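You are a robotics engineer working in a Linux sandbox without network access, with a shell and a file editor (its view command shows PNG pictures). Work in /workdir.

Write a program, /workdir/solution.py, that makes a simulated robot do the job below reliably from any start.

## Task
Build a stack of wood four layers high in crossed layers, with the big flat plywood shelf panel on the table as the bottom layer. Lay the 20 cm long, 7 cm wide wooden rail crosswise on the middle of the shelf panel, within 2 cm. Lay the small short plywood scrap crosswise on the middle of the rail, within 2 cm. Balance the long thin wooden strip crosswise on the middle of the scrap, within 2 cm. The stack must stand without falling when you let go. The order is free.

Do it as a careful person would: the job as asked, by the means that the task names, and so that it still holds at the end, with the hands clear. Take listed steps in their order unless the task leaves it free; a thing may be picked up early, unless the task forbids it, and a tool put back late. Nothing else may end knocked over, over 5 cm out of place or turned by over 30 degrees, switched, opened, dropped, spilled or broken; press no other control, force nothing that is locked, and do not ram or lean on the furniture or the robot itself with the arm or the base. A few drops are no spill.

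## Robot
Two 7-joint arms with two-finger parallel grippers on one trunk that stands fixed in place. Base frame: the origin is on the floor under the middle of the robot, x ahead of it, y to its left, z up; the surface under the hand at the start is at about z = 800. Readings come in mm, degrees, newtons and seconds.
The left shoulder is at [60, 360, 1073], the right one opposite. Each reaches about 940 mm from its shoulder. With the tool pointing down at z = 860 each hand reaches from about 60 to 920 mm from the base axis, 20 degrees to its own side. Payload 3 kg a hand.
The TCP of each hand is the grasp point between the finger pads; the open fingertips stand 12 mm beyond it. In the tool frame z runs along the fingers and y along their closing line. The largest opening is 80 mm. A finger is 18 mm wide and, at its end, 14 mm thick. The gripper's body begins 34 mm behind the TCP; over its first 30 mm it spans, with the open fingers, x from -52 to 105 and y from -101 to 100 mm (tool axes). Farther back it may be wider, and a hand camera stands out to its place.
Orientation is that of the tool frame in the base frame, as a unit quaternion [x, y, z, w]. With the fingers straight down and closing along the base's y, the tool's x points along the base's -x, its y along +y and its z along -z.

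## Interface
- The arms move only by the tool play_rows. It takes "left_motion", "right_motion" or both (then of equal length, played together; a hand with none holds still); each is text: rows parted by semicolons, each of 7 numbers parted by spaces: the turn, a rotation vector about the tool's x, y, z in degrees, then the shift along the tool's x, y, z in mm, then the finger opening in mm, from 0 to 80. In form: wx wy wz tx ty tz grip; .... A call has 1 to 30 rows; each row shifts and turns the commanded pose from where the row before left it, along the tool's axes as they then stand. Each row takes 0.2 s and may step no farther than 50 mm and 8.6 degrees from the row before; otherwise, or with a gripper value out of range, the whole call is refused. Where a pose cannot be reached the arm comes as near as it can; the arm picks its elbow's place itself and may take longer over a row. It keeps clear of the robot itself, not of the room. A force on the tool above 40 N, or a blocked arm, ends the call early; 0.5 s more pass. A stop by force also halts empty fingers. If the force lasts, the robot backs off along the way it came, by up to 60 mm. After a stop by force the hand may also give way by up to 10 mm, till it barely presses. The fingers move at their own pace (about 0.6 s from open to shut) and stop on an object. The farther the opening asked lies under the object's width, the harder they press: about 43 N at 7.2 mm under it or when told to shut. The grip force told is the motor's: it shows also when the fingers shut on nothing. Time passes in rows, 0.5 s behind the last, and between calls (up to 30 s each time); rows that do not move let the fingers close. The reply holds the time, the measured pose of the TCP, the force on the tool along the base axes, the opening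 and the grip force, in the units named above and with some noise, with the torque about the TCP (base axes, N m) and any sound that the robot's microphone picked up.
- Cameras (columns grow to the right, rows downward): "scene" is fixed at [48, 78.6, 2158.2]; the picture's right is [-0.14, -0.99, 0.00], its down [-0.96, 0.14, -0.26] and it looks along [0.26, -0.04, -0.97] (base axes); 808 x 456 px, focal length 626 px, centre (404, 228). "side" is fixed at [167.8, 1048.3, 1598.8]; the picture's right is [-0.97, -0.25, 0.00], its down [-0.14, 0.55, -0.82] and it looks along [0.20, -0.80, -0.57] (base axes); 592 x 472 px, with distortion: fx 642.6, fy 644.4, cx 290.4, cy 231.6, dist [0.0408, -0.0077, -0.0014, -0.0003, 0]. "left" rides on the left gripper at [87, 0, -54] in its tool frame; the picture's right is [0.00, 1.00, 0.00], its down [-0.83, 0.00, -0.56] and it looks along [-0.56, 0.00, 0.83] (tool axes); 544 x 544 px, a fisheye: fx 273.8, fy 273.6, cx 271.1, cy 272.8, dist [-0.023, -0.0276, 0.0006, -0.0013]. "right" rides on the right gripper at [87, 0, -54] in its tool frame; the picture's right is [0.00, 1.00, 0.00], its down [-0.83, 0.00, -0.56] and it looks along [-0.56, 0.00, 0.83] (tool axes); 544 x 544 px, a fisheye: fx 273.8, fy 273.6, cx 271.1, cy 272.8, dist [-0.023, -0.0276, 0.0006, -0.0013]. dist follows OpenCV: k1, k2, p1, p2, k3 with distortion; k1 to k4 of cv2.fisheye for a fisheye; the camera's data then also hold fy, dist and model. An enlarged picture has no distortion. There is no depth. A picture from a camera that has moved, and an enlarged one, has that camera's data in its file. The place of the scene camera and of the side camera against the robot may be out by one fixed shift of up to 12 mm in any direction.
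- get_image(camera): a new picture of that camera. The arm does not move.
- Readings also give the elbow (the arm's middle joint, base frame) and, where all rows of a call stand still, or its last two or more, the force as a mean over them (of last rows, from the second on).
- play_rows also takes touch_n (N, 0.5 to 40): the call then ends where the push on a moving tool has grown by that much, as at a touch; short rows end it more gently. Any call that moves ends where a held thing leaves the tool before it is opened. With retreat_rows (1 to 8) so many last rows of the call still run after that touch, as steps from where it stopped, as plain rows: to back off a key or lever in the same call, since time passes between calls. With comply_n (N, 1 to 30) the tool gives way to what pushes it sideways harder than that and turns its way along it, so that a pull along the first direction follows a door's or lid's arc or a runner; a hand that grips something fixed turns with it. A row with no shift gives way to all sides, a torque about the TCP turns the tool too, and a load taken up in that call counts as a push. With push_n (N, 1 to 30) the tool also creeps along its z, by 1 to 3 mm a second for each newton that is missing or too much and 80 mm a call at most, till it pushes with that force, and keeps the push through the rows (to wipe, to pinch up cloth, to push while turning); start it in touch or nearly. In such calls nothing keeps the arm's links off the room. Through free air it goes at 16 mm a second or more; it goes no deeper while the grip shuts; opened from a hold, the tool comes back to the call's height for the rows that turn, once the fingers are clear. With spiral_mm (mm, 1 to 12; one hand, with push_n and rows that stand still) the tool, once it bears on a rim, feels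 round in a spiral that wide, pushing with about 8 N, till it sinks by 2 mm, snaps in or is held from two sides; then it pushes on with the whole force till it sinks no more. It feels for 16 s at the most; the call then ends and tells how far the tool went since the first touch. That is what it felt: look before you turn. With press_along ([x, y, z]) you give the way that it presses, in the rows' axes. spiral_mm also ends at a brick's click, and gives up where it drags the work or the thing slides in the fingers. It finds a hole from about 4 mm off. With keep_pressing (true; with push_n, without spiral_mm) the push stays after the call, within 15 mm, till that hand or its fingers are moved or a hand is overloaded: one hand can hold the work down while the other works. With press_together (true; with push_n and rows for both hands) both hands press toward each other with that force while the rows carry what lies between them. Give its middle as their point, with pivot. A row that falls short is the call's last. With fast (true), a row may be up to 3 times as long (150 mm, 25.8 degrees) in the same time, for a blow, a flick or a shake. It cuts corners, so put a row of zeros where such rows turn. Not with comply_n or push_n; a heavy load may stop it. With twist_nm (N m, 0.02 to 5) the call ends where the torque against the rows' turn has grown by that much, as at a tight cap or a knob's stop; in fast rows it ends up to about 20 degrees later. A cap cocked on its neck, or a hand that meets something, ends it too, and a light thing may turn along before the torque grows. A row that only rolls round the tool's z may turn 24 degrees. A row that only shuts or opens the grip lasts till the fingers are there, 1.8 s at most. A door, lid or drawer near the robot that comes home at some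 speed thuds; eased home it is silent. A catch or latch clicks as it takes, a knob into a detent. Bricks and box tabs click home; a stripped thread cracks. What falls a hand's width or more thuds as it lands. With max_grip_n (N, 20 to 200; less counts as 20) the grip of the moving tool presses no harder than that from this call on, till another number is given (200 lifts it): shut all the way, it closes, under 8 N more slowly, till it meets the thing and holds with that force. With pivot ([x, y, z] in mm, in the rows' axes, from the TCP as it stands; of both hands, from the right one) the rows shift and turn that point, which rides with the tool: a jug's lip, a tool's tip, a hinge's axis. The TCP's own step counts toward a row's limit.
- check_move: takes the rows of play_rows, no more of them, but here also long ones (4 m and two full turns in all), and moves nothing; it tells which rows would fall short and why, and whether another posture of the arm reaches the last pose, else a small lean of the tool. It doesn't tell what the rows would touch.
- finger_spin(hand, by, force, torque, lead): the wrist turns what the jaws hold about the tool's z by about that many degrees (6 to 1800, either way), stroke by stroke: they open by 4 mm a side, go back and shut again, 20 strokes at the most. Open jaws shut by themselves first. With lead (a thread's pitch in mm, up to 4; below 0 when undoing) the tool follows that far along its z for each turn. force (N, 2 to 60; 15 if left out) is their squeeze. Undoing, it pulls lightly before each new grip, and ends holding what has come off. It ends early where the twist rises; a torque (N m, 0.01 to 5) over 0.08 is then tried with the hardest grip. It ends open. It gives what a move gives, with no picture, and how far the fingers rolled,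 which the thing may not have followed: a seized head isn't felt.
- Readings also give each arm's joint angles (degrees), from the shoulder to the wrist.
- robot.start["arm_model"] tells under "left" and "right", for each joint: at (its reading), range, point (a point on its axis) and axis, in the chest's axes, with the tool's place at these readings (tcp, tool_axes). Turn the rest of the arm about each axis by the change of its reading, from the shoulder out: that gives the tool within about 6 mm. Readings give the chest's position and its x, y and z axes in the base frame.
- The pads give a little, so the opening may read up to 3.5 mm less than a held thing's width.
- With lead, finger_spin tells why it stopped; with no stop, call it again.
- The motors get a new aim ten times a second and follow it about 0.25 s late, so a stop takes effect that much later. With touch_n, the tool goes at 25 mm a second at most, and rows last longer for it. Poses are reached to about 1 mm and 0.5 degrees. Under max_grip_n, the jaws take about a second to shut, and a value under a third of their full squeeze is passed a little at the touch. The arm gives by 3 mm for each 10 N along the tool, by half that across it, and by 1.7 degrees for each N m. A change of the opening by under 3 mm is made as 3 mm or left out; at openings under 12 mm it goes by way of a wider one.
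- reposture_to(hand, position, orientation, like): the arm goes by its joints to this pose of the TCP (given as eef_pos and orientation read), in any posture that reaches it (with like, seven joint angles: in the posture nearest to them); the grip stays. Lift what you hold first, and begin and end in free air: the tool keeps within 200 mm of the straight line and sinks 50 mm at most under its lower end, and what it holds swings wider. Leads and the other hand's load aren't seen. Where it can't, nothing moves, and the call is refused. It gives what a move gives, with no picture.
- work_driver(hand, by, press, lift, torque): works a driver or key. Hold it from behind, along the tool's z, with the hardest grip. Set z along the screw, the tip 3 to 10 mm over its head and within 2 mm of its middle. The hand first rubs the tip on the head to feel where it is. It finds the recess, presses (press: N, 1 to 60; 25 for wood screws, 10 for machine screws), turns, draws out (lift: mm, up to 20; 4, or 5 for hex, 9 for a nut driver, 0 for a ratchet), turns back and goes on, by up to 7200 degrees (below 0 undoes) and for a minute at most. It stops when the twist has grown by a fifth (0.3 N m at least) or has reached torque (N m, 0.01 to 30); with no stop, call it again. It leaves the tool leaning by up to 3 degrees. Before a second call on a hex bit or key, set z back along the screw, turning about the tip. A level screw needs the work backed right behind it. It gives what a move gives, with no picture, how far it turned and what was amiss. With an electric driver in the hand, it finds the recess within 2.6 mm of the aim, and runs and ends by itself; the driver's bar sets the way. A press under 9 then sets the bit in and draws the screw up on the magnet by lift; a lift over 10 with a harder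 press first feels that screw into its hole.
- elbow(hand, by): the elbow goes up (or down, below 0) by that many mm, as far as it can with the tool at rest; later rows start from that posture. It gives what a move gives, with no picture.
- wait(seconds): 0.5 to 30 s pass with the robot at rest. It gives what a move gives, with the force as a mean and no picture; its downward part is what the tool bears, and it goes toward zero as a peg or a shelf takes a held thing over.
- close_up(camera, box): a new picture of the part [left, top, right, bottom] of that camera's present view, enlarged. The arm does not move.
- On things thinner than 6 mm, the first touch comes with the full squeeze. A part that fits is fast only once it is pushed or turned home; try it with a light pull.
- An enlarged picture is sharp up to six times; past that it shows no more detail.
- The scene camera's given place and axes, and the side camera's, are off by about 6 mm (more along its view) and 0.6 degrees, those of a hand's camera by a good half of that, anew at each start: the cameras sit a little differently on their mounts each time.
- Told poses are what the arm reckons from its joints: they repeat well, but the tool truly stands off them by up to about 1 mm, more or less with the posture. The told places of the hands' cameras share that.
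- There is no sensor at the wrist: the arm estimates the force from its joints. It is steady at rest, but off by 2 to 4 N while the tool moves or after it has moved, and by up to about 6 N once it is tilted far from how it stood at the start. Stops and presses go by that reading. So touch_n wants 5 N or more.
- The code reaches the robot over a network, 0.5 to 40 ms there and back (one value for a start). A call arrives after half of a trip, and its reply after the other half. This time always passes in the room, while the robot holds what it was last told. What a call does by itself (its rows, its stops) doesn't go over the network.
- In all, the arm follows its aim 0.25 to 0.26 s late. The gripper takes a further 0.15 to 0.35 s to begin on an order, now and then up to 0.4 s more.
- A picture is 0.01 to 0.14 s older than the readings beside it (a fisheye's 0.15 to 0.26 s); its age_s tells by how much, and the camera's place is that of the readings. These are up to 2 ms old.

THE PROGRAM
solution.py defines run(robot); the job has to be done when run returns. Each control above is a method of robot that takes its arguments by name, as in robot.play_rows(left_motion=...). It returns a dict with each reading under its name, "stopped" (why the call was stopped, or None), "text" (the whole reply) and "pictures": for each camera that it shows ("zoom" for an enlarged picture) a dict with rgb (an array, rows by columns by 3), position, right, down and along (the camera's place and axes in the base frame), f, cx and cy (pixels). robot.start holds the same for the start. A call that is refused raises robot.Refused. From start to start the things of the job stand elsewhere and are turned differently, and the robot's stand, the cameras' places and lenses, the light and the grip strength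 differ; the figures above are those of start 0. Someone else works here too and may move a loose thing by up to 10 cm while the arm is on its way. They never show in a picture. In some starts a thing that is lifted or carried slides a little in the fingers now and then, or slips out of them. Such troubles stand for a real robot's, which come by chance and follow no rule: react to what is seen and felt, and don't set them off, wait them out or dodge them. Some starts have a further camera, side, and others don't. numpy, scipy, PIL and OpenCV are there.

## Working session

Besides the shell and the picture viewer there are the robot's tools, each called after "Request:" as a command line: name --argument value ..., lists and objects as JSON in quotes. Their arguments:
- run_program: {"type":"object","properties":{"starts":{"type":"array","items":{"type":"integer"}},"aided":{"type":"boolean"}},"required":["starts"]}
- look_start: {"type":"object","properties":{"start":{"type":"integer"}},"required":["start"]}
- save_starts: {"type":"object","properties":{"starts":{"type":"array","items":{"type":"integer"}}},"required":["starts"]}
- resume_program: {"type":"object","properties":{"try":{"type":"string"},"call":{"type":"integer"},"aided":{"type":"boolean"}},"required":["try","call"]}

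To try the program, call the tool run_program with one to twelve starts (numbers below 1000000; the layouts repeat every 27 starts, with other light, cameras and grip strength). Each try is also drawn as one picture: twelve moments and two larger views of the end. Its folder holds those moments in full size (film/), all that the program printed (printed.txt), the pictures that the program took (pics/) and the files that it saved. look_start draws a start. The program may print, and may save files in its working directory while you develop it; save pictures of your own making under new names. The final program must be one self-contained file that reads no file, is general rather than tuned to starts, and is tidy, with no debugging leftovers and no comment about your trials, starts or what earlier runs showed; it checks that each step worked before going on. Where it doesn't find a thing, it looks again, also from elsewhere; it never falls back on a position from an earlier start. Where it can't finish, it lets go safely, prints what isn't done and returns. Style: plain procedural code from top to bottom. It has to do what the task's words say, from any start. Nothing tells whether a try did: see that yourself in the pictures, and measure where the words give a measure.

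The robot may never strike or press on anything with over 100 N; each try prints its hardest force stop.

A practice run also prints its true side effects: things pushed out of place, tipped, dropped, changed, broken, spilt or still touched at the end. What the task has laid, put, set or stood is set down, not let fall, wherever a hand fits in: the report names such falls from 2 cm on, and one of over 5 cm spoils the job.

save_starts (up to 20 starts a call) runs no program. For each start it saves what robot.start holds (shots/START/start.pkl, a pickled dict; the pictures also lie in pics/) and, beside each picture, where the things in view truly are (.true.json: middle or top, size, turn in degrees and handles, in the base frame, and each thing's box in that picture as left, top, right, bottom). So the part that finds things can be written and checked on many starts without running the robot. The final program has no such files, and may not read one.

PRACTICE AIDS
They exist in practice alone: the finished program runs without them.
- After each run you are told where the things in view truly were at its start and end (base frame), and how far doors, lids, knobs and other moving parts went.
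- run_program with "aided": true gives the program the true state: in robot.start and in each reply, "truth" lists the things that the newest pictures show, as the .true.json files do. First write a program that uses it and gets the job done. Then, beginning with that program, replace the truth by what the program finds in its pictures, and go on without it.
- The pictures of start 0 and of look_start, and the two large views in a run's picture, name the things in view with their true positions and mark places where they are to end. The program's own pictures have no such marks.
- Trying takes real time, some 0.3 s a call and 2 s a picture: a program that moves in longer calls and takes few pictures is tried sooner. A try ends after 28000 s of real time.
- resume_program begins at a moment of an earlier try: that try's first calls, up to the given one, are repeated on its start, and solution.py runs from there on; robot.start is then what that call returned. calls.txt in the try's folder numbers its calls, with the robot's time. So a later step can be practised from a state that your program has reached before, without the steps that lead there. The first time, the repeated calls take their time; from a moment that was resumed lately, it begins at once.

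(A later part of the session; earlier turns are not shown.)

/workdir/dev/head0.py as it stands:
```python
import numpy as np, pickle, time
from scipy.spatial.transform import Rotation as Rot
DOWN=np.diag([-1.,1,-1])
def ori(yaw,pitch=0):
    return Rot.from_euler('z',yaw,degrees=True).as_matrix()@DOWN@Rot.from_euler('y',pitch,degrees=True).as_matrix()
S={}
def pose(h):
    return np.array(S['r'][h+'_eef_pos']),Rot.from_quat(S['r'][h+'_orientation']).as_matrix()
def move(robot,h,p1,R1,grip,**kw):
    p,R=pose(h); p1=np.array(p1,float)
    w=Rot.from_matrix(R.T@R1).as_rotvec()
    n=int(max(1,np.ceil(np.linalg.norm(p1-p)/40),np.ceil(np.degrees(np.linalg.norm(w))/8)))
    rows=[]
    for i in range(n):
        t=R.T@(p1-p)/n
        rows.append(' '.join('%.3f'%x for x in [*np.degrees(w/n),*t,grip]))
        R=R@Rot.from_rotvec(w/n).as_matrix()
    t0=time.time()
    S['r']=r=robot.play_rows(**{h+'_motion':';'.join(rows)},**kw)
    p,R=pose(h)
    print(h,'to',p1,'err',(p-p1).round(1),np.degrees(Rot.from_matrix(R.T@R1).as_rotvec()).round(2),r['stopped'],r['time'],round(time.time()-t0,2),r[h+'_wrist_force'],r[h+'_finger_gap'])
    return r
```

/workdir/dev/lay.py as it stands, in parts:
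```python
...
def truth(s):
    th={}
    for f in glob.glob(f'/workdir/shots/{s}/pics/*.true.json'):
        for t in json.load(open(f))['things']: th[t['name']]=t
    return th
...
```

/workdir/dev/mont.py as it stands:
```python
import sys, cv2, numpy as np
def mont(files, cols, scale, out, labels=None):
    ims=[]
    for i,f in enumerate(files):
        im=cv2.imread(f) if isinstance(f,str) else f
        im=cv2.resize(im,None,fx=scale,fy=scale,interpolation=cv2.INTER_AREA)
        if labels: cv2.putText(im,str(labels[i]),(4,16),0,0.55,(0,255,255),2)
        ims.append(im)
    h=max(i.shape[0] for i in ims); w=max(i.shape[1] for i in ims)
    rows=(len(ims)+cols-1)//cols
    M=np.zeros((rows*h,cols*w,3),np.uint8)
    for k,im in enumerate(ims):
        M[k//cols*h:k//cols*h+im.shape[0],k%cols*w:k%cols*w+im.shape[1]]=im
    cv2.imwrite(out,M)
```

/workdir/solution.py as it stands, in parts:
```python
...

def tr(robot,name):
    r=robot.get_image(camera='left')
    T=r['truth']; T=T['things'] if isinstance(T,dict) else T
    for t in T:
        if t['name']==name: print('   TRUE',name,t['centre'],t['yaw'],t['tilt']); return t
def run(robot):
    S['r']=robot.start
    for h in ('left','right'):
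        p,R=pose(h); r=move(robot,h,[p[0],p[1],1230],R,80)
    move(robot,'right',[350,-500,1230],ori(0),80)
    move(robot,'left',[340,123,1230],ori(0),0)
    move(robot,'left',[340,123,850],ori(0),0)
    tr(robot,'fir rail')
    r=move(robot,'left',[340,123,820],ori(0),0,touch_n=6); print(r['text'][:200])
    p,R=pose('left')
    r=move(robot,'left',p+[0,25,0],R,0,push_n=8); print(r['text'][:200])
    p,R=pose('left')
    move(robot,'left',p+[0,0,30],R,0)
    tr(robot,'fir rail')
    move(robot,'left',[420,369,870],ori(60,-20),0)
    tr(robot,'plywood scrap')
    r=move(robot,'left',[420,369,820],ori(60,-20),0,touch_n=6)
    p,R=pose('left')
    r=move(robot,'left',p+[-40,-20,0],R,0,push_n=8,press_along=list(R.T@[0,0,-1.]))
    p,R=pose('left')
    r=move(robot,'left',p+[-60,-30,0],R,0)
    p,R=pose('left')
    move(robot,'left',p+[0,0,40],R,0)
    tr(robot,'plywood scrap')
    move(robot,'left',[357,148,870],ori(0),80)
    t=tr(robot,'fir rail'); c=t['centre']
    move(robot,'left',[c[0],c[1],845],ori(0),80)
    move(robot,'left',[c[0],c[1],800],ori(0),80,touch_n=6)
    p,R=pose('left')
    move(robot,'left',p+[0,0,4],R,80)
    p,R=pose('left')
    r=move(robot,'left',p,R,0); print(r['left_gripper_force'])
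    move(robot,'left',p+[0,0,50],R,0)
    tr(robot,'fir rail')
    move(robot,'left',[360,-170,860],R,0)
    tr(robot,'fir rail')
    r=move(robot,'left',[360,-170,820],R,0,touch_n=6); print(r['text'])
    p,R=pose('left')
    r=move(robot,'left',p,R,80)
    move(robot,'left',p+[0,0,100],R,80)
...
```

View /workdir/runs/004_start18/film.png

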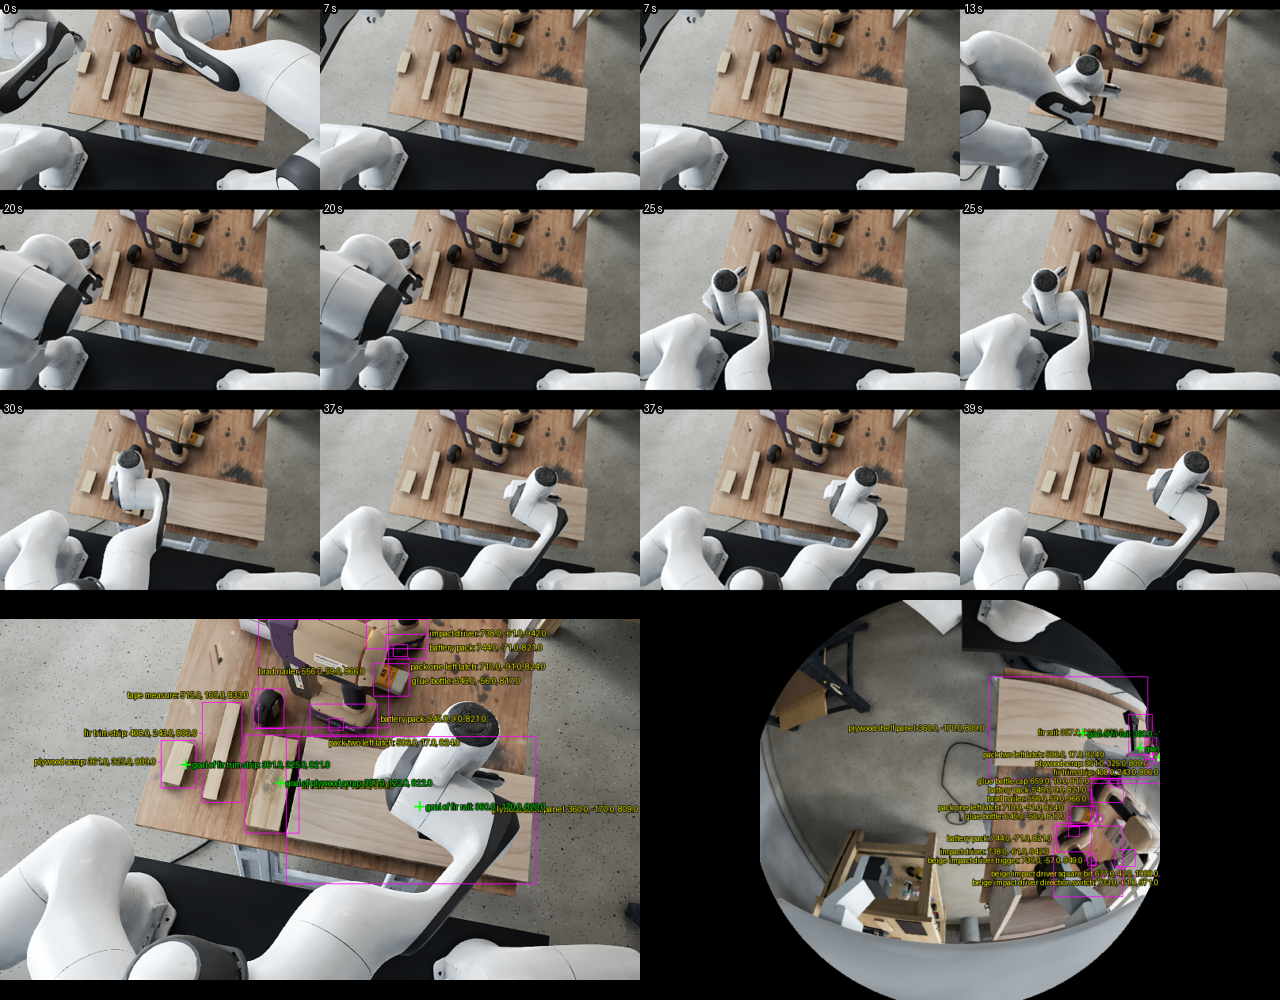

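```bash
cd /workdir; python3 - <<'E'
head=open('dev/head0.py').read()
head=head.replace("def move(robot,h,p1,R1,grip,**kw):","def move(robot,h,p1,R1,grip,step=40,quiet=True,**kw):").replace("np.linalg.norm(p1-p)/40","np.linalg.norm(p1-p)/step")
head=head.replace("    print(h,'to'","    if not quiet: print(h,'to'").replace("r['stopped'],r['time']","(r['stopped'] or '')[27:70],r['time']")
head+='''
def tr(robot,name):
    r=robot.get_image(camera='left')
    T=r['truth']; T=T['things'] if isinstance(T,dict) else T
    for t in T:
        if t['name']==name: return t
'''
open('dev/head0.py','w').write(head)
open('solution.py','w').write(head+'''
def run(robot):
    S['r']=robot.start
    for h in ('left','right'):
        p,R=pose(h); r=move(robot,h,[p[0],p[1],1230],R,80)
    move(robot,'right',[350,-500,1230],ori(0),80)
    move(robot,'left',[420,300,1000],ori(0),20)
    for name,yaw,pitch,grip,F,d in [('fir rail',0,0,20,8,[0,25,0]),('fir rail',0,-12,20,8,[0,-25,0]),('fir rail',0,-12,20,14,[25,0,0]),('fir rail',0,12,20,8,[-25,0,0]),
            ('plywood scrap',0,0,0,8,[-25,0,0]),('plywood scrap',-90,0,30,8,[0,-25,0]),('plywood scrap',-90,-20,30,8,[0,25,0]),('plywood scrap',-90,-20,30,5,[-25,0,0]),('plywood scrap',-90,-20,30,12,[0,-25,0])]:
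        t=tr(robot,name); c=np.array(t['centre']); R=ori(yaw,pitch); z=t['foot_top_z'][1]
        p=np.array([c[0],c[1],z])-R[:,2]*12
        move(robot,'left',p+[0,0,50],R,grip)
        move(robot,'left',p+[0,0,10],R,grip)
        r=move(robot,'left',p+[0,0,-8],R,grip,step=1.5,touch_n=5)
        p1,_=pose('left'); f1=r['left_wrist_force']; s1=(r['stopped'] or '')[27:70]
        r=move(robot,'left',p1,R,grip,push_n=F,press_along=list(R.T@[0,0,-1.])); f2=r['left_wrist_force']
        p1,_=pose('left')
        r=move(robot,'left',p1+d,R,grip,step=4,push_n=F,press_along=list(R.T@[0,0,-1.]))
        p2,_=pose('left'); f3=r['left_wrist_force']; s2=r['stopped']
        r=move(robot,'left',p2+[0,0,60],R,grip); p3,_=pose('left')
        t2=tr(robot,name)
        print(name,yaw,pitch,grip,F,d,'touch',(p1-p).round(1),f1,s1,'press',f2,'drag',(p2-p1).round(1),f3,s2,'up',(p3-p2).round(0),'MOVED',np.array(t2['centre'])-c,t2['yaw'],r['left_joint angles'])
    r=move(robot,'left',[340,150,900],ori(0),20); print(r['left_joint angles'],r['left_elbow'])
    r=robot.elbow(hand='left',by=100); print(r['left_joint angles'],r['left_elbow'],r['time'],r['text'][-300:]); S['r']=r
    r=robot.reposture_to(hand='left',position=[340,150,900],orientation=[0,1,0,0],like=[37,-20,0,165,0,35,37]); print(r['left_joint angles'],r['left_elbow'],r['time'],r['left_eef_pos'],r['text'][-300:]); S['r']=r
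    r=move(robot,'left',[340,150,860],ori(0),20); print(r['left_joint angles'],r['left_elbow'])
    r=move(robot,'left',[360,-170,860],ori(0),20); print(r['left_joint angles'],r['left_elbow'])
    r=move(robot,'left',[360,-170,860],ori(-90),20); print(r['left_joint angles'],r['left_elbow'])
    r=move(robot,'left',[360,200,860],ori(0),20); print(r['left_joint angles'],r['left_elbow'])
    r=move(robot,'left',[420,350,860],ori(0),20); print(r['left_joint angles'],r['left_elbow'])
    r=move(robot,'left',[300,350,860],ori(0),20); print(r['left_joint angles'],r['left_elbow'])
''')
E
```

```text
(no output)
```

Request:
run_program --starts '[26]' --aided true

```text
start 26: the program ran to its end; ended at 104 s after 85 calls; force stops 2, the hardest at 40 N; side effects: none; picture: runs/005_start26/film.png
truly, at the start (base frame, mm): fir rail middle [332.0, 202.0, 809.0], turned -180.0 degrees; plywood shelf panel middle [333.0, -171.0, 809.0], turned 94.0 degrees; plywood scrap middle [425.0, 366.0, 809.0], turned -180.0 degrees; fir trim strip middle [437.0, 290.0, 806.0], turned 180.0 degrees; beige impact driver direction switch middle [733.0, -61.0, 971.0], slid to 4.0 (shut -4.0, open 4.0); impact driver middle [738.0, -61.0, 942.0], turned 120.0 degrees; beige impact driver trigger middle [735.0, -57.0, 949.0], slid to -0.0 (shut 0.0, open 7.0); beige impact driver square bit middle [677.0, 42.0, 1008.0], turned to 0.0 degrees (shut 0.0, open 360.0); brad nailer middle [556.0, 59.0, 966.0], turned 78.0 degrees; glue bottle middle [645.0, -56.0, 817.0], turned -12.0 degrees; pack one left latch middle [710.0, -91.0, 824.0], turned to -0.0 degrees (shut 0.0, open 8.0); pack two right latch middle [584.0, 1.0, 824.0], turned to -0.0 degrees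 (shut 0.0, open 8.0); glue bottle cap middle [659.0, 10.0, 817.0], turned -12.0 degrees; battery pack middle [744.0, -71.0, 821.0], turned 120.0 degrees; battery pack middle [545.0, 9.0, 821.0], turned 78.0 degrees; beige brad nailer depth dial middle [597.0, 149.0, 1068.0], turned to 90.0 degrees (shut 0.0, open 180.0)
truly, at the end (base frame, mm): fir rail middle [320.0, 199.0, 809.0], turned -177.0 degrees; plywood shelf panel middle [333.0, -171.0, 809.0], turned 94.0 degrees; plywood scrap middle [466.0, 325.0, 809.0], turned 175.0 degrees; fir trim strip middle [437.0, 287.0, 806.0], turned 178.0 degrees; tape measure middle [515.0, 165.0, 833.0], turned 160.0 degrees; beige brad nailer safety tip middle [582.0, 182.0, 1058.0], slid to -0.0 (shut 0.0, open 7.0); pack two left latch middle [506.0, 17.0, 824.0], turned to -0.0 degrees (shut 0.0, open 8.0); beige brad nailer depth dial middle [597.0, 149.0, 1068.0], turned to 90.0 degrees (shut 0.0, open 180.0); screw carton lid middle [656.0, 217.0, 1035.0], turned to 147.1 degrees (shut 0.0, open 175.0); beige brad nailer trigger middle [550.0, 31.0, 960.0], slid to -0.0 (shut 0.0, open 7.0); brad nailer middle [556.0, 59.0, 966.0], turned 78.0 degrees; battery pack middle [545.0, 9.0, 821.0], turned 78.0 degrees; pack two right latch middle [584.0, 1.0, 824.0], turned to -0.0 degrees (shut 0.0, open 8.0); screw carton middle [738.0, 199.0, 903.0], turned 77.0 degrees
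truly, parts that move: beige impact driver direction switch slides from -4 (shut) to 4 (open) mm: 4 at the start, 4 to 4 on the way, 4 at the end; beige impact driver trigger slides from 0 (shut) to 7 (open) mm: -0 at the start, -0 to -0 on the way, -0 at the end; beige impact driver square bit turns from 0 (shut) to 360 (open) degrees: 0 at the start, 0 to 0 on the way, 0 at the end; pack one left latch turns from 0 (shut) to 8 (open) degrees: -0 at the start, -0 to -0 on the way, -0 at the end; pack two right latch turns from 0 (shut) to 8 (open) degrees: -0 at the start, -0 to -0 on the way, -0 at the end; beige brad nailer depth dial turns from 0 (shut) to 180 (open) degrees: 90 at the start, 90 to 90 on the way, 90 at the end; screw carton first flap turns from 0 (shut) to 170 (open) degrees: 55 at the start, 55 to 55 on the way, 55 at the end; beige brad nailer safety tip slides from 0 (shut) to 7 (open) mm: -0 at the start, -0 to -0 on the way, -0 at the end
 [-23.   -0.4  -7.2] [5.1, -0.2, 9.3] None up [-2.  1. 58.] MOVED [ 64. -19.   0.] 175.0 [-56.5, -18.9, 64.6, 164.9, 37.7, 28.9, -27.4]
plywood scrap -90 0 30 8 [0, -25, 0] touch [0.6 0.  0.1] [0.0, 1.5, 2.1] ): the force on the tool changed by as much press [-2.8, 2.3, 9.0] drag [  0.1 -24.6   0.1] [-0.5, 2.9, 8.8] None up [-1. -1. 58.] MOVED [  0. -23.   0.] 175.0 [-62.9, 0.1, 68.0, 150.6, -0.1, 29.4, -84.9]
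plywood scrap -90 -20 30 8 [0, 25, 0] touch [0.  0.2 3. ] [-0.8, 2.3, 2.4] ): the force on the tool changed by as much press [-1.5, 1.2, 4.6] drag [ 0.  25.1 -0.1] [-2.9, -1.8, 8.4] None up [-1.  0. 58.] MOVED [ 0. 24.  0.] 176.0 [-73.9, 1.7, 70.5, 148.9, 32.2, 35.7, -120.4]
plywood scrap -90 -20 30 5 [-25, 0, 0] touch [-0.2 -0.5  3.1] [-1.7, 1.5, 0.9] ): the force on the tool changed by as much press [-2.2, 1.2, 3.8] drag [-24.7   0.3  -0.1] [1.1, 2.1, 3.8] None up [-1. -0. 59.] MOVED [-24.   1.   0.] 175.0 [-78.9, -10.5, 76.7, 151.3, 47.8, 43.1, -131.6]
plywood scrap -90 -20 30 12 [0, -25, 0] touch [ 0.1 -0.   3.2] [-0.8, 1.6, 2.1] ): the force on the tool changed by as much press [-3.3, 0.8, 8.8] drag [  0.7 -23.3  -0.3] [-0.1, 6.3, 12.1] None up [-1. -3. 56.] MOVED [  1. -24.   0.] 175.0 [-77.8, -10.9, 79.5, 151.5, 50.4, 41.9, -130.0]
[-33.0, -55.3, 80.2, 159.0, 67.3, 61.1, -9.2] [-106.9, 155.0, 1264.0]
[-21.6, -30.4, 67.6, 161.9, 45.5, 40.6, 4.9] [-35.9, 239.8, 1361.0] 86.8 er_gap: 79.9
right_gripper_force: 0.0
right_joint angles: [3.4, -45.7, -18.8, 133.0, -13.3, 91.1, -10.2]
right_elbow: [-109.9, -397.2, 1349.0]
chest position: [-0.1, 0.2, 1073.0]
chest axes: [[1.0, -0.0001, -0.0001], [0.0001, 1.0, -0.0002], [0.0001, 0.0002, 1.0]]
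stops so far: 2, the hardest at 40 N
[32.6, -14.6, 4.7, 164.9, 3.0, 29.5, 34.5] [55.9, 354.0, 1400.3] 89.3 [340.5, 150.0, 899.9] 29, -0.02]
right_finger_gap: 79.9
right_gripper_force: 0.0
right_joint angles: [3.4, -45.7, -18.8, 133.0, -13.3, 91.1, -10.2]
right_elbow: [-109.9, -397.2, 1349.0]
chest position: [-0.2, 0.0, 1073.0]
chest axes: [[1.0, 0.0, 0.0], [0.0, 1.0, 0.0], [0.0, 0.0, 1.0]]
stops so far: 2, the hardest at 40 N
[31.5, -6.4, 5.8, 165.4, 1.3, 20.9, 36.1] [94.9, 329.1, 1395.9]
[47.7, 28.4, 13.1, 113.5, -10.0, 39.7, 67.3] [195.1, 184.0, 1313.2]
[32.1, 31.0, 29.3, 113.8, -22.5, 40.7, -15.0] [229.0, 206.9, 1307.0]
[13.7, -8.1, 16.1, 167.3, 7.3, 20.1, 22.9] [88.0, 330.2, 1397.0]
[0.4, -4.7, 1.2, 163.3, 0.6, 21.6, 0.9] [116.1, 358.2, 1395.2]
[-53.6, -85.6, 90.5, 173.7, 89.7, 85.1, -47.3] [-60.0, 57.0, 1096.9]
```

```bash
cd /workdir; head -5 runs/005_start26/printed.txt | cut -c1-520
```

```text
fir rail 0 0 20 8 [0, 25, 0] touch [ 0.5 -0.1  0.2] [-1.8, 1.0, 1.2] d): the force on the tool changed by as muc press [-1.0, 0.4, 6.1] drag [-0.3 24.2  0.1] [-0.9, 0.7, 0.8] stopped in row 7 (left hand): the force on the tool passed its limit at 40 N (the readings are from after the stop); the commanded pose is now the measured one up [-0. -0. 60.] MOVED [ 0. 21.  0.] 180.0 [8.1, -22.8, 23.7, 172.9, 18.4, 29.5, 14.1]
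fir rail 0 -12 20 8 [0, -25, 0] touch [-0.  -0.4  2.1] [-1.7, 0.3, 1.5] ): the force on the tool changed by as much press [-4.6, 1.5, 8.7] drag [ -0.1 -24.4  -0.1] [-1.7, 2.4, 7.2] None up [ 0. -0. 58.] MOVED [ -1. -24.   0.] -177.0 [-17.2, -40.8, 72.3, 171.9, 67.0, 32.3, -8.7]
fir rail 0 -12 20 14 [25, 0, 0] touch [0.3 0.  2.1] [-1.6, 0.3, -1.2] ): the force on the tool changed by as much press [-5.5, -0.3, 26.9] drag [12.7  0.6  0.1] [-2.2, 0.6, 2.0] stopped in row 5 (left hand): the force on the tool passed its limit at 40 N (the readings are from after the stop); the commanded pose is now the measured one up [ 0.  0. 60.] MOVED [12.  0.  0.] -177.0 [-20.7, -39.6, 73.1, 170.4, 65.7, 31.5, -9.2]
fir rail 0 12 20 8 [-25, 0, 0] touch [0.6 0.3 2. ] [0.7, 0.6, 0.2] ): the force on the tool changed by as much press [-1.5, 4.4, 8.6] drag [-22.8  -0.7  -0.1] [2.5, 2.7, 8.6] None up [-2.  1. 59.] MOVED [-23.   0.   0.] -177.0 [-30.7, -33.8, 67.3, 162.2, 46.8, 55.6, -5.8]
plywood scrap 0 0 0 8 [-25, 0, 0] touch [  0.1   0.2 -10.2] [-1.0, 0.9, 1.8]  press [-0.3, 0.7, 1.9] drag [-23.   -0.4  -7.2] [5.1, -0.2, 9.3] None up [-2.  1. 58.] MOVED [ 64. -19.   0.] 175.0 [-56.5, -18.9, 64.6, 164.9, 37.7, 28.9, -27.4]
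```

```bash
cd /workdir; cat > dev/collect.py <<'E'
import numpy as np, pickle, time
from scipy.spatial.transform import Rotation as Rot
DOWN=np.diag([-1.,1,-1])
def ori(yaw,pitch=0):
    return Rot.from_euler('z',yaw,degrees=True).as_matrix()@DOWN@Rot.from_euler('y',pitch,degrees=True).as_matrix()
S={}
def pose(h):
    return np.array(S['r'][h+'_eef_pos']),Rot.from_quat(S['r'][h+'_orientation']).as_matrix()
def move(robot,h,p1,R1,grip=80):
    p,R=S[h]; p1=np.array(p1,float)
    w=Rot.from_matrix(R.T@R1).as_rotvec()
    n=int(max(1,np.ceil(np.linalg.norm(p1-p)/40),np.ceil(np.degrees(np.linalg.norm(w))/8)))
    rows=[]
    for i in range(n):
        t=R.T@(p1-p)/n
        rows.append(' '.join('%.3f'%x for x in [*np.degrees(w/n),*t,grip]))
        R=R@Rot.from_rotvec(w/n).as_matrix()
    rows+=['0 0 0 0 0 0 %d'%grip]*2
    S['r']=r=robot.play_rows(**{h+'_motion':';'.join(rows)})
    S[h]=(p1,R1)
    p,R=pose(h)
    S['log'].append((p1,R1,p,R,r[h+'_joint angles'],r['stopped']))
    return r
def reach(p,R):
    s=np.array([60,360,1073.]); c=p-207*R[:,2]; d=s-c; d-=R[:,2]*(d@R[:,2]); w=c+88*d/np.linalg.norm(d)
    return np.linalg.norm(w-s)
def run(robot):
    S['r']=robot.start; S['log']=[]; views=[]; truth={}
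    def note(r):
        T=r['truth']; T=T['things'] if isinstance(T,dict) else T
        for t in T: truth[t['name']]=t
    note(robot.start)
    for h in ('left','right'):
        S[h]=pose(h); p,R=S[h]; move(robot,h,[p[0],p[1],1230],R)
    move(robot,'right',[330,-620,1230],ori(0))
    P=truth['plywood shelf panel']['centre']; C=truth['plywood scrap']['centre']
    for k,(x,y,yaw,pitch) in enumerate([(390,330,0,10),(P[0],-40,-35,10),(P[0]+150,230,50,0),(max(C[0],P[0]+250),430,-90,15)]):
        R=ori(yaw,pitch); cam=np.array([x,y,1280.])
        while reach(cam-R@[87,0,-54],R)>690:
            cam[:2]+=(np.array([60,360])-cam[:2])*0.02
        for d in ([0,0,0],[-45,0,0],[-45,45,0]):
            move(robot,'left',cam+d-R@[87,0,-54],R)
            r=robot.get_image(camera='left'); note(r)
            views.append(dict(r['pictures']['left'],station=k,tool=pose('left')))
    r=robot.get_image(camera='scene'); note(r)
    pickle.dump(dict(views=views,truth=truth,log=S['log'],scene=r['pictures']['scene'],model=robot.start['arm_model']),open('survey.pkl','wb'))
E
cp dev/collect.py solution.py
```

```text
(no output)
```

Request:
run_program --starts '[2,6,21]' --aided true

```text
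start 2: the program ran to its end; ended at 32 s after 28 calls; force stops 0; side effects: none; picture: runs/006_start2/film.png
truly, at the start (base frame, mm): fir rail middle [413.0, 324.0, 809.0], turned -180.0 degrees; plywood shelf panel middle [410.0, -120.0, 809.0], turned 90.0 degrees; plywood scrap middle [639.0, 304.0, 809.0], turned -180.0 degrees; fir trim strip middle [522.0, 417.0, 806.0], turned -180.0 degrees; brad nailer middle [606.0, 110.0, 966.0], turned 78.0 degrees; beige brad nailer trigger middle [600.0, 82.0, 960.0], slid to -0.0 (shut 0.0, open 7.0); beige brad nailer depth dial middle [647.0, 199.0, 1068.0], turned to 90.0 degrees (shut 0.0, open 180.0); beige brad nailer safety tip middle [632.0, 232.0, 1058.0], slid to -0.0 (shut 0.0, open 7.0); pack two left latch middle [556.0, 67.0, 824.0], turned to -0.0 degrees (shut 0.0, open 8.0); beige impact driver square bit middle [727.0, 92.0, 1008.0], turned to 0.0 degrees (shut 0.0, open 360.0); battery pack middle [595.0, 59.0, 821.0], turned 78.0 degrees; tape measure middle [565.0, 215.0, 833.0], turned 160.0 degrees; beige impact driver trigger middle [786.0, -6.0, 949.0], slid to -0.0 (shut 0.0, open 7.0); impact driver middle [788.0, -11.0, 942.0], turned 121.0 degrees; glue bottle middle [695.0, -5.0, 817.0], turned -12.0 degrees; screw carton lid middle [706.0, 267.0, 1035.0], turned to 147.1 degrees (shut 0.0, open 175.0)
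truly, at the end (base frame, mm): fir rail middle [413.0, 324.0, 809.0], turned -180.0 degrees; plywood shelf panel middle [410.0, -120.0, 809.0], turned 90.0 degrees; plywood scrap middle [639.0, 304.0, 809.0], turned -180.0 degrees; fir trim strip middle [522.0, 417.0, 806.0], turned -180.0 degrees; beige brad nailer safety tip middle [632.0, 232.0, 1058.0], slid to -0.0 (shut 0.0, open 7.0); screw carton lid middle [706.0, 267.0, 1035.0], turned to 147.1 degrees (shut 0.0, open 175.0); beige brad nailer depth dial middle [647.0, 199.0, 1068.0], turned to 90.0 degrees (shut 0.0, open 180.0); screw carton second flap middle [799.0, 294.0, 1023.0], turned to 36.0 degrees (shut 0.0, open 170.0); screw carton first flap middle [778.0, 198.0, 1030.0], turned to 55.0 degrees (shut 0.0, open 170.0); brad nailer middle [606.0, 110.0, 966.0], turned 78.0 degrees; beige impact driver square bit middle [727.0, 92.0, 1008.0], turned to 0.0 degrees (shut 0.0, open 360.0); screw carton middle [788.0, 249.0, 903.0], turned 78.0 degrees; tape measure middle [565.0, 215.0, 833.0], turned 160.0 degrees
truly, parts that move: beige brad nailer trigger slides from 0 (shut) to 7 (open) mm: -0 at the start, -0 to -0 on the way, -0 at the end; beige brad nailer depth dial turns from 0 (shut) to 180 (open) degrees: 90 at the start, 90 to 90 on the way, 90 at the end; beige brad nailer safety tip slides from 0 (shut) to 7 (open) mm: -0 at the start, -0 to -0 on the way, -0 at the end; pack two left latch turns from 0 (shut) to 8 (open) degrees: -0 at the start, -0 to -0 on the way, -0 at the end; beige impact driver square bit turns from 0 (shut) to 360 (open) degrees: 0 at the start, 0 to 0 on the way, 0 at the end; beige impact driver trigger slides from 0 (shut) to 7 (open) mm: -0 at the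 start, -0 to -0 on the way, -0 at the end; screw carton lid turns from 0 (shut) to 175 (open) degrees: 147.1 at the start, 147.1 to 147.1 on the way, 147.1 at the end; screw carton first flap turns from 0 (shut) to 170 (open) degrees: 55 at the start, 55 to 55 on the way, 55 at the end

start 6: the program ran to its end; ended at 31 s after 28 calls; force stops 0; side effects: none; picture: runs/006_start6/film.png
truly, at the start (base frame, mm): fir rail middle [597.0, 186.0, 809.0], turned -180.0 degrees; plywood shelf panel middle [607.0, -139.0, 809.0], turned -91.0 degrees; plywood scrap middle [899.0, 297.0, 809.0], turned -180.0 degrees; fir trim strip middle [691.0, 327.0, 806.0], turned -180.0 degrees; beige brad nailer trigger middle [850.0, 32.0, 960.0], slid to -0.0 (shut 0.0, open 7.0); brad nailer middle [856.0, 60.0, 966.0], turned 78.0 degrees; pack two left latch middle [806.0, 18.0, 824.0], turned to -0.0 degrees (shut 0.0, open 8.0); beige brad nailer safety tip middle [882.0, 183.0, 1058.0], slid to -0.0 (shut 0.0, open 7.0); battery pack middle [845.0, 9.0, 821.0], turned 78.0 degrees; tape measure middle [815.0, 166.0, 833.0], turned 160.0 degrees; beige brad nailer depth dial middle [897.0, 149.0, 1068.0], turned to 90.0 degrees (shut 0.0, open 180.0)
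truly, at the end (base frame, mm): fir rail middle [597.0, 186.0, 809.0], turned -180.0 degrees; plywood shelf panel middle [607.0, -139.0, 809.0], turned -91.0 degrees; plywood scrap middle [899.0, 297.0, 809.0], turned -180.0 degrees; fir trim strip middle [691.0, 327.0, 806.0], turned -180.0 degrees; beige brad nailer safety tip middle [882.0, 183.0, 1058.0], slid to -0.0 (shut 0.0, open 7.0); beige brad nailer depth dial middle [897.0, 149.0, 1068.0], turned to 90.0 degrees (shut 0.0, open 180.0); screw carton lid middle [956.0, 217.0, 1035.0], turned to 147.1 degrees (shut 0.0, open 175.0); screw carton second flap middle [1049.0, 244.0, 1023.0], turned to 36.0 degrees (shut 0.0, open 170.0); brad nailer middle [856.0, 60.0, 966.0], turned 78.0 degrees; screw carton first flap middle [1028.0, 148.0, 1030.0], turned to 55.0 degrees (shut 0.0, open 170.0)
truly, parts that move: beige brad nailer trigger slides from 0 (shut) to 7 (open) mm: -0 at the start, -0 to -0 on the way, -0 at the end; pack two left latch turns from 0 (shut) to 8 (open) degrees: -0 at the start, -0 to -0 on the way, -0 at the end; beige brad nailer safety tip slides from 0 (shut) to 7 (open) mm: -0 at the start, -0 to -0 on the way, -0 at the end; beige brad nailer depth dial turns from 0 (shut) to 180 (open) degrees: 90 at the start, 90 to 90 on the way, 90 at the end; screw carton lid turns from 0 (shut) to 175 (open) degrees: 147.1 at the start, 147.1 to 147.1 on the way, 147.1 at the end; screw carton second flap turns from 0 (shut) to 170 (open) degrees: 36 at the start, 36 to 36 on the way, 36 at the end; screw carton first flap turns from 0 (shut) to 170 (open) degrees: 55 at the start, 55 to 55 on the way, 55 at the end; beige impact driver square bit turns from 0 (shut) to 360 (open)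 degrees: 0 at the start, 0 to 0 on the way, 0 at the end

start 21: the program ran to its end; ended at 31 s after 28 calls; force stops 0; side effects: none; picture: runs/006_start21/film.png
truly, at the start (base frame, mm): fir rail middle [320.0, 160.0, 809.0], turned -180.0 degrees; plywood shelf panel middle [360.0, -170.0, 809.0], turned 90.0 degrees; plywood scrap middle [670.0, 311.0, 809.0], turned -180.0 degrees; fir trim strip middle [454.0, 349.0, 806.0], turned -180.0 degrees; brad nailer middle [556.0, 60.0, 966.0], turned 78.0 degrees; beige brad nailer trigger middle [550.0, 32.0, 960.0], slid to -0.0 (shut 0.0, open 7.0); beige brad nailer depth dial middle [597.0, 149.0, 1068.0], turned to 90.0 degrees (shut 0.0, open 180.0); beige brad nailer safety tip middle [582.0, 182.0, 1058.0], slid to -0.0 (shut 0.0, open 7.0); beige impact driver square bit middle [677.0, 42.0, 1008.0], turned to 0.0 degrees (shut 0.0, open 360.0); pack two left latch middle [506.0, 17.0, 824.0], turned to -0.0 degrees (shut 0.0, open 8.0); battery pack middle [545.0, 9.0, 821.0], turned 78.0 degrees; pack two right latch middle [584.0, 1.0, 824.0], turned to -0.0 degrees (shut 0.0, open 8.0); screw carton lid middle [656.0, 217.0, 1035.0], turned to 147.1 degrees (shut 0.0, open 175.0); tape measure middle [515.0, 165.0, 833.0], turned 160.0 degrees; screw carton first flap middle [728.0, 148.0, 1030.0], turned to 55.0 degrees (shut 0.0, open 170.0); impact driver middle [738.0, -61.0, 942.0], turned 121.0 degrees
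truly, at the end (base frame, mm): fir rail middle [320.0, 160.0, 809.0], turned -180.0 degrees; plywood shelf panel middle [360.0, -170.0, 809.0], turned 90.0 degrees; plywood scrap middle [670.0, 311.0, 809.0], turned -180.0 degrees; fir trim strip middle [454.0, 349.0, 806.0], turned -180.0 degrees; screw carton lid middle [656.0, 217.0, 1035.0], turned to 147.1 degrees (shut 0.0, open 175.0); beige brad nailer safety tip middle [582.0, 182.0, 1058.0], slid to -0.0 (shut 0.0, open 7.0); screw carton second flap middle [749.0, 244.0, 1023.0], turned to 36.0 degrees (shut 0.0, open 170.0); beige brad nailer depth dial middle [597.0, 149.0, 1068.0], turned to 90.0 degrees (shut 0.0, open 180.0); screw carton first flap middle [728.0, 148.0, 1030.0], turned to 55.0 degrees (shut 0.0, open 170.0); screw carton middle [738.0, 199.0, 903.0], turned 78.0 degrees; beige impact driver square bit middle [677.0, 42.0, 1008.0], turned to 0.0 degrees (shut 0.0, open 360.0); brad nailer middle [556.0, 60.0, 966.0], turned 78.0 degrees
truly, parts that move: beige brad nailer trigger slides from 0 (shut) to 7 (open) mm: -0 at the start, -0 to -0 on the way, -0 at the end; beige brad nailer depth dial turns from 0 (shut) to 180 (open) degrees: 90 at the start, 90 to 90 on the way, 90 at the end; beige brad nailer safety tip slides from 0 (shut) to 7 (open) mm: -0 at the start, -0 to -0 on the way, -0 at the end; beige impact driver square bit turns from 0 (shut) to 360 (open) degrees: 0 at the start, 0 to 0 on the way, 0 at the end; pack two left latch turns from 0 (shut) to 8 (open) degrees: -0 at the start, -0 to -0 on the way, -0 at the end; pack two right latch turns from 0 (shut) to 8 (open) degrees: -0 at the start, -0 to -0 on the way, -0 at the end; screw carton lid turns from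 0 (shut) to 175 (open) degrees: 147.1 at the start, 147.1 to 147.1 on the way, 147.1 at the end; screw carton first flap turns from 0 (shut) to 170 (open) degrees: 55 at the start, 55 to 55 on the way, 55 at the end
```

```bash
cd /workdir; python3 -c "
import sys,glob,pickle,cv2,numpy as np; sys.path.insert(0,'dev')
from mont import mont
ims=[]
for s in (6,21):
    d=pickle.load(open(f'runs/006_start{s}/survey.pkl','rb'))
    ims+=[v['rgb'][:,:,::-1].copy() for v in d['views'][::3]]
    for p1,R1,p,R,q,st in d['log'][3::3]: print((p-p1).round(1),q,st)
mont(ims,4,0.75,'dev/m1.png')
"
```

```text
[-0.  -0.4  0.3] [-0.4, -20.9, 3.5, 118.1, 1.8, 92.6, 3.0] None
[ 0.5 -0.1 -0.3] [20.9, 24.3, 21.5, 64.3, -7.7, 103.0, 5.6] None
[-0.4  0.   0.4] [2.9, 25.7, 1.8, 59.9, -0.9, 94.6, 54.6] None
[-0.3 -0.2  0.3] [-3.1, 27.8, 13.5, 61.3, -21.4, 93.6, -81.9] None
[-0.   0.  -0.8] [-1.8, -20.9, 4.7, 118.3, 2.1, 92.5, 2.5] None
[-0.4 -0.1 -1. ] [21.3, 10.9, 32.4, 84.2, -2.9, 96.2, 18.8] None
[0.1 0.5 0.4] [-4.7, -9.4, 10.8, 106.3, 1.7, 83.0, 55.8] None
[-0.6 -0.5  0.9] [-1.7, 9.4, 7.4, 87.4, -16.5, 84.9, -82.6] None
```

View /workdir/dev/m1.png

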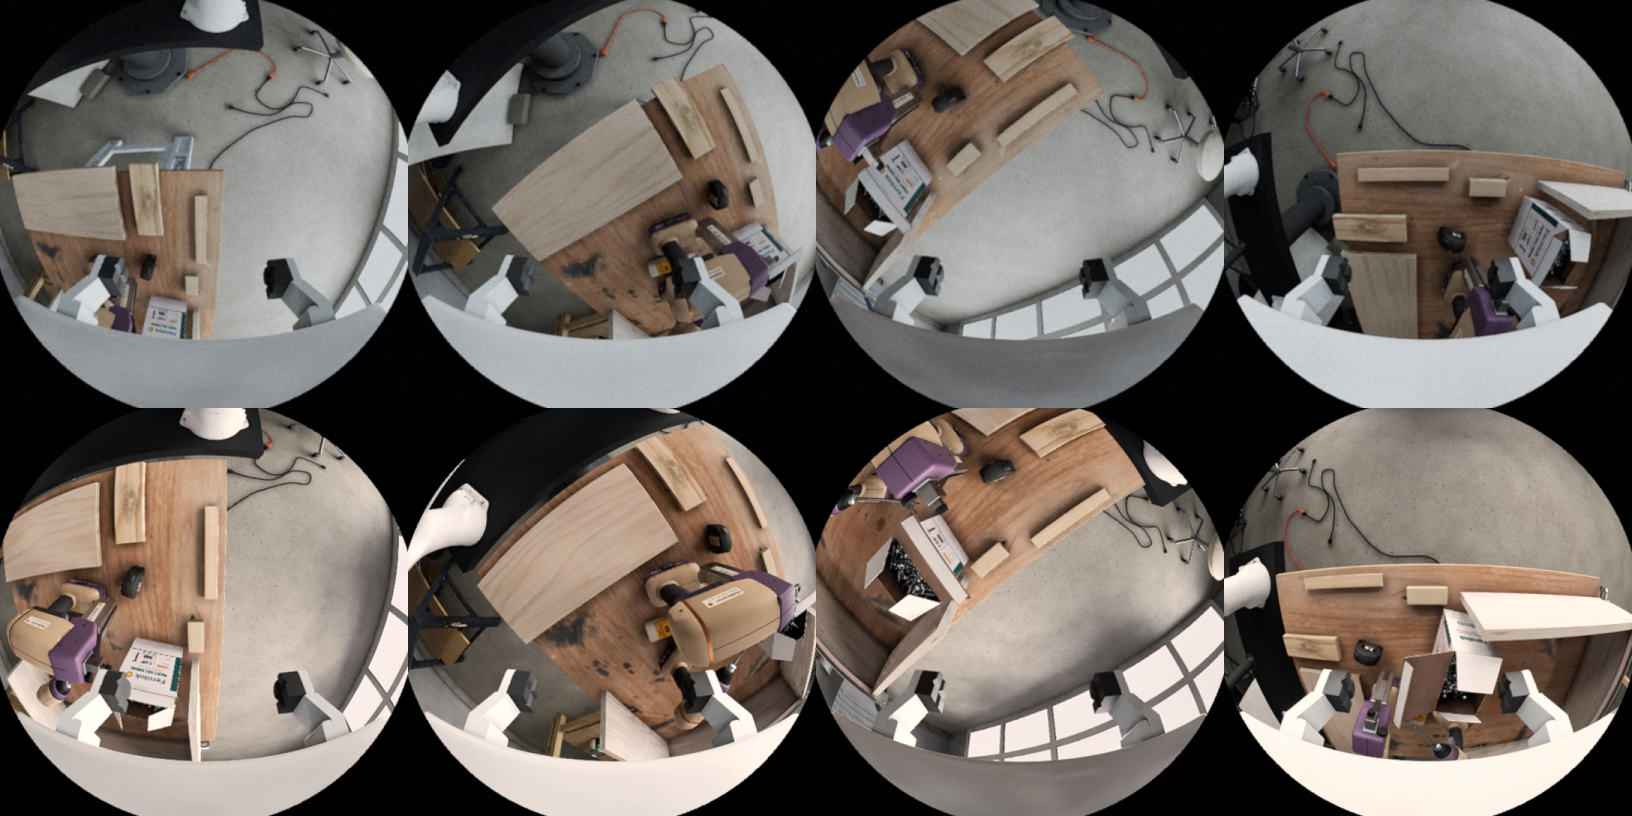

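```bash
cd /workdir; cat > dev/v0.py <<'E'
import numpy as np, cv2, pickle, glob
def load(s):
    return pickle.load(open(sorted(glob.glob(f'/workdir/runs/*_start{s}/survey.pkl'))[-1],'rb'))
def project(v,P):
    A=np.array([v['right'],v['down'],v['along']]); q=(P-v['position'])@A.T
    r=np.hypot(q[...,0],q[...,1])+1e-9; t=np.arctan2(r,q[...,2]); k=v['dist']; t2=t*t
    s=t*(1+t2*(k[0]+t2*(k[1]+t2*(k[2]+t2*k[3]))))/r
    return v['cx']+v['f']*s*q[...,0], v['cy']+v['fy']*s*q[...,1], t
def ortho(v,x0,x1,y0,y1,z,res):
    X,Y=np.meshgrid(np.arange(x0,x1,res),np.arange(y0,y1,res),indexing='ij')
    u,w,t=project(v,np.dstack([X,Y,np.full_like(X,z,dtype=float)]))
    im=cv2.remap(v['rgb'],u.astype('f4'),w.astype('f4'),cv2.INTER_CUBIC); im[t>1.1]=0
    return im
E
cat > dev/t1.py <<'E'
from v0 import *
from mont import mont
ims=[];fe=[]
d=load(6)
for v in d['views'][::3]:
    im=ortho(v,460,1000,0,420,818,1.0)
    f=np.log(cv2.GaussianBlur(im.astype('f4'),(0,0),1.2)+6)
    a=f[...,0]-f[...,1]; b=f[...,1]-f[...,2]
    ims.append(im[:,:,::-1].copy())
    fe.append(cv2.cvtColor(np.clip(128+(b-a)*700,0,255).astype('u1'),cv2.COLOR_GRAY2BGR))
mont(ims+fe,4,0.9,'m1.png')
E
cd dev; python3 t1.py
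```

```text
(no output)
```

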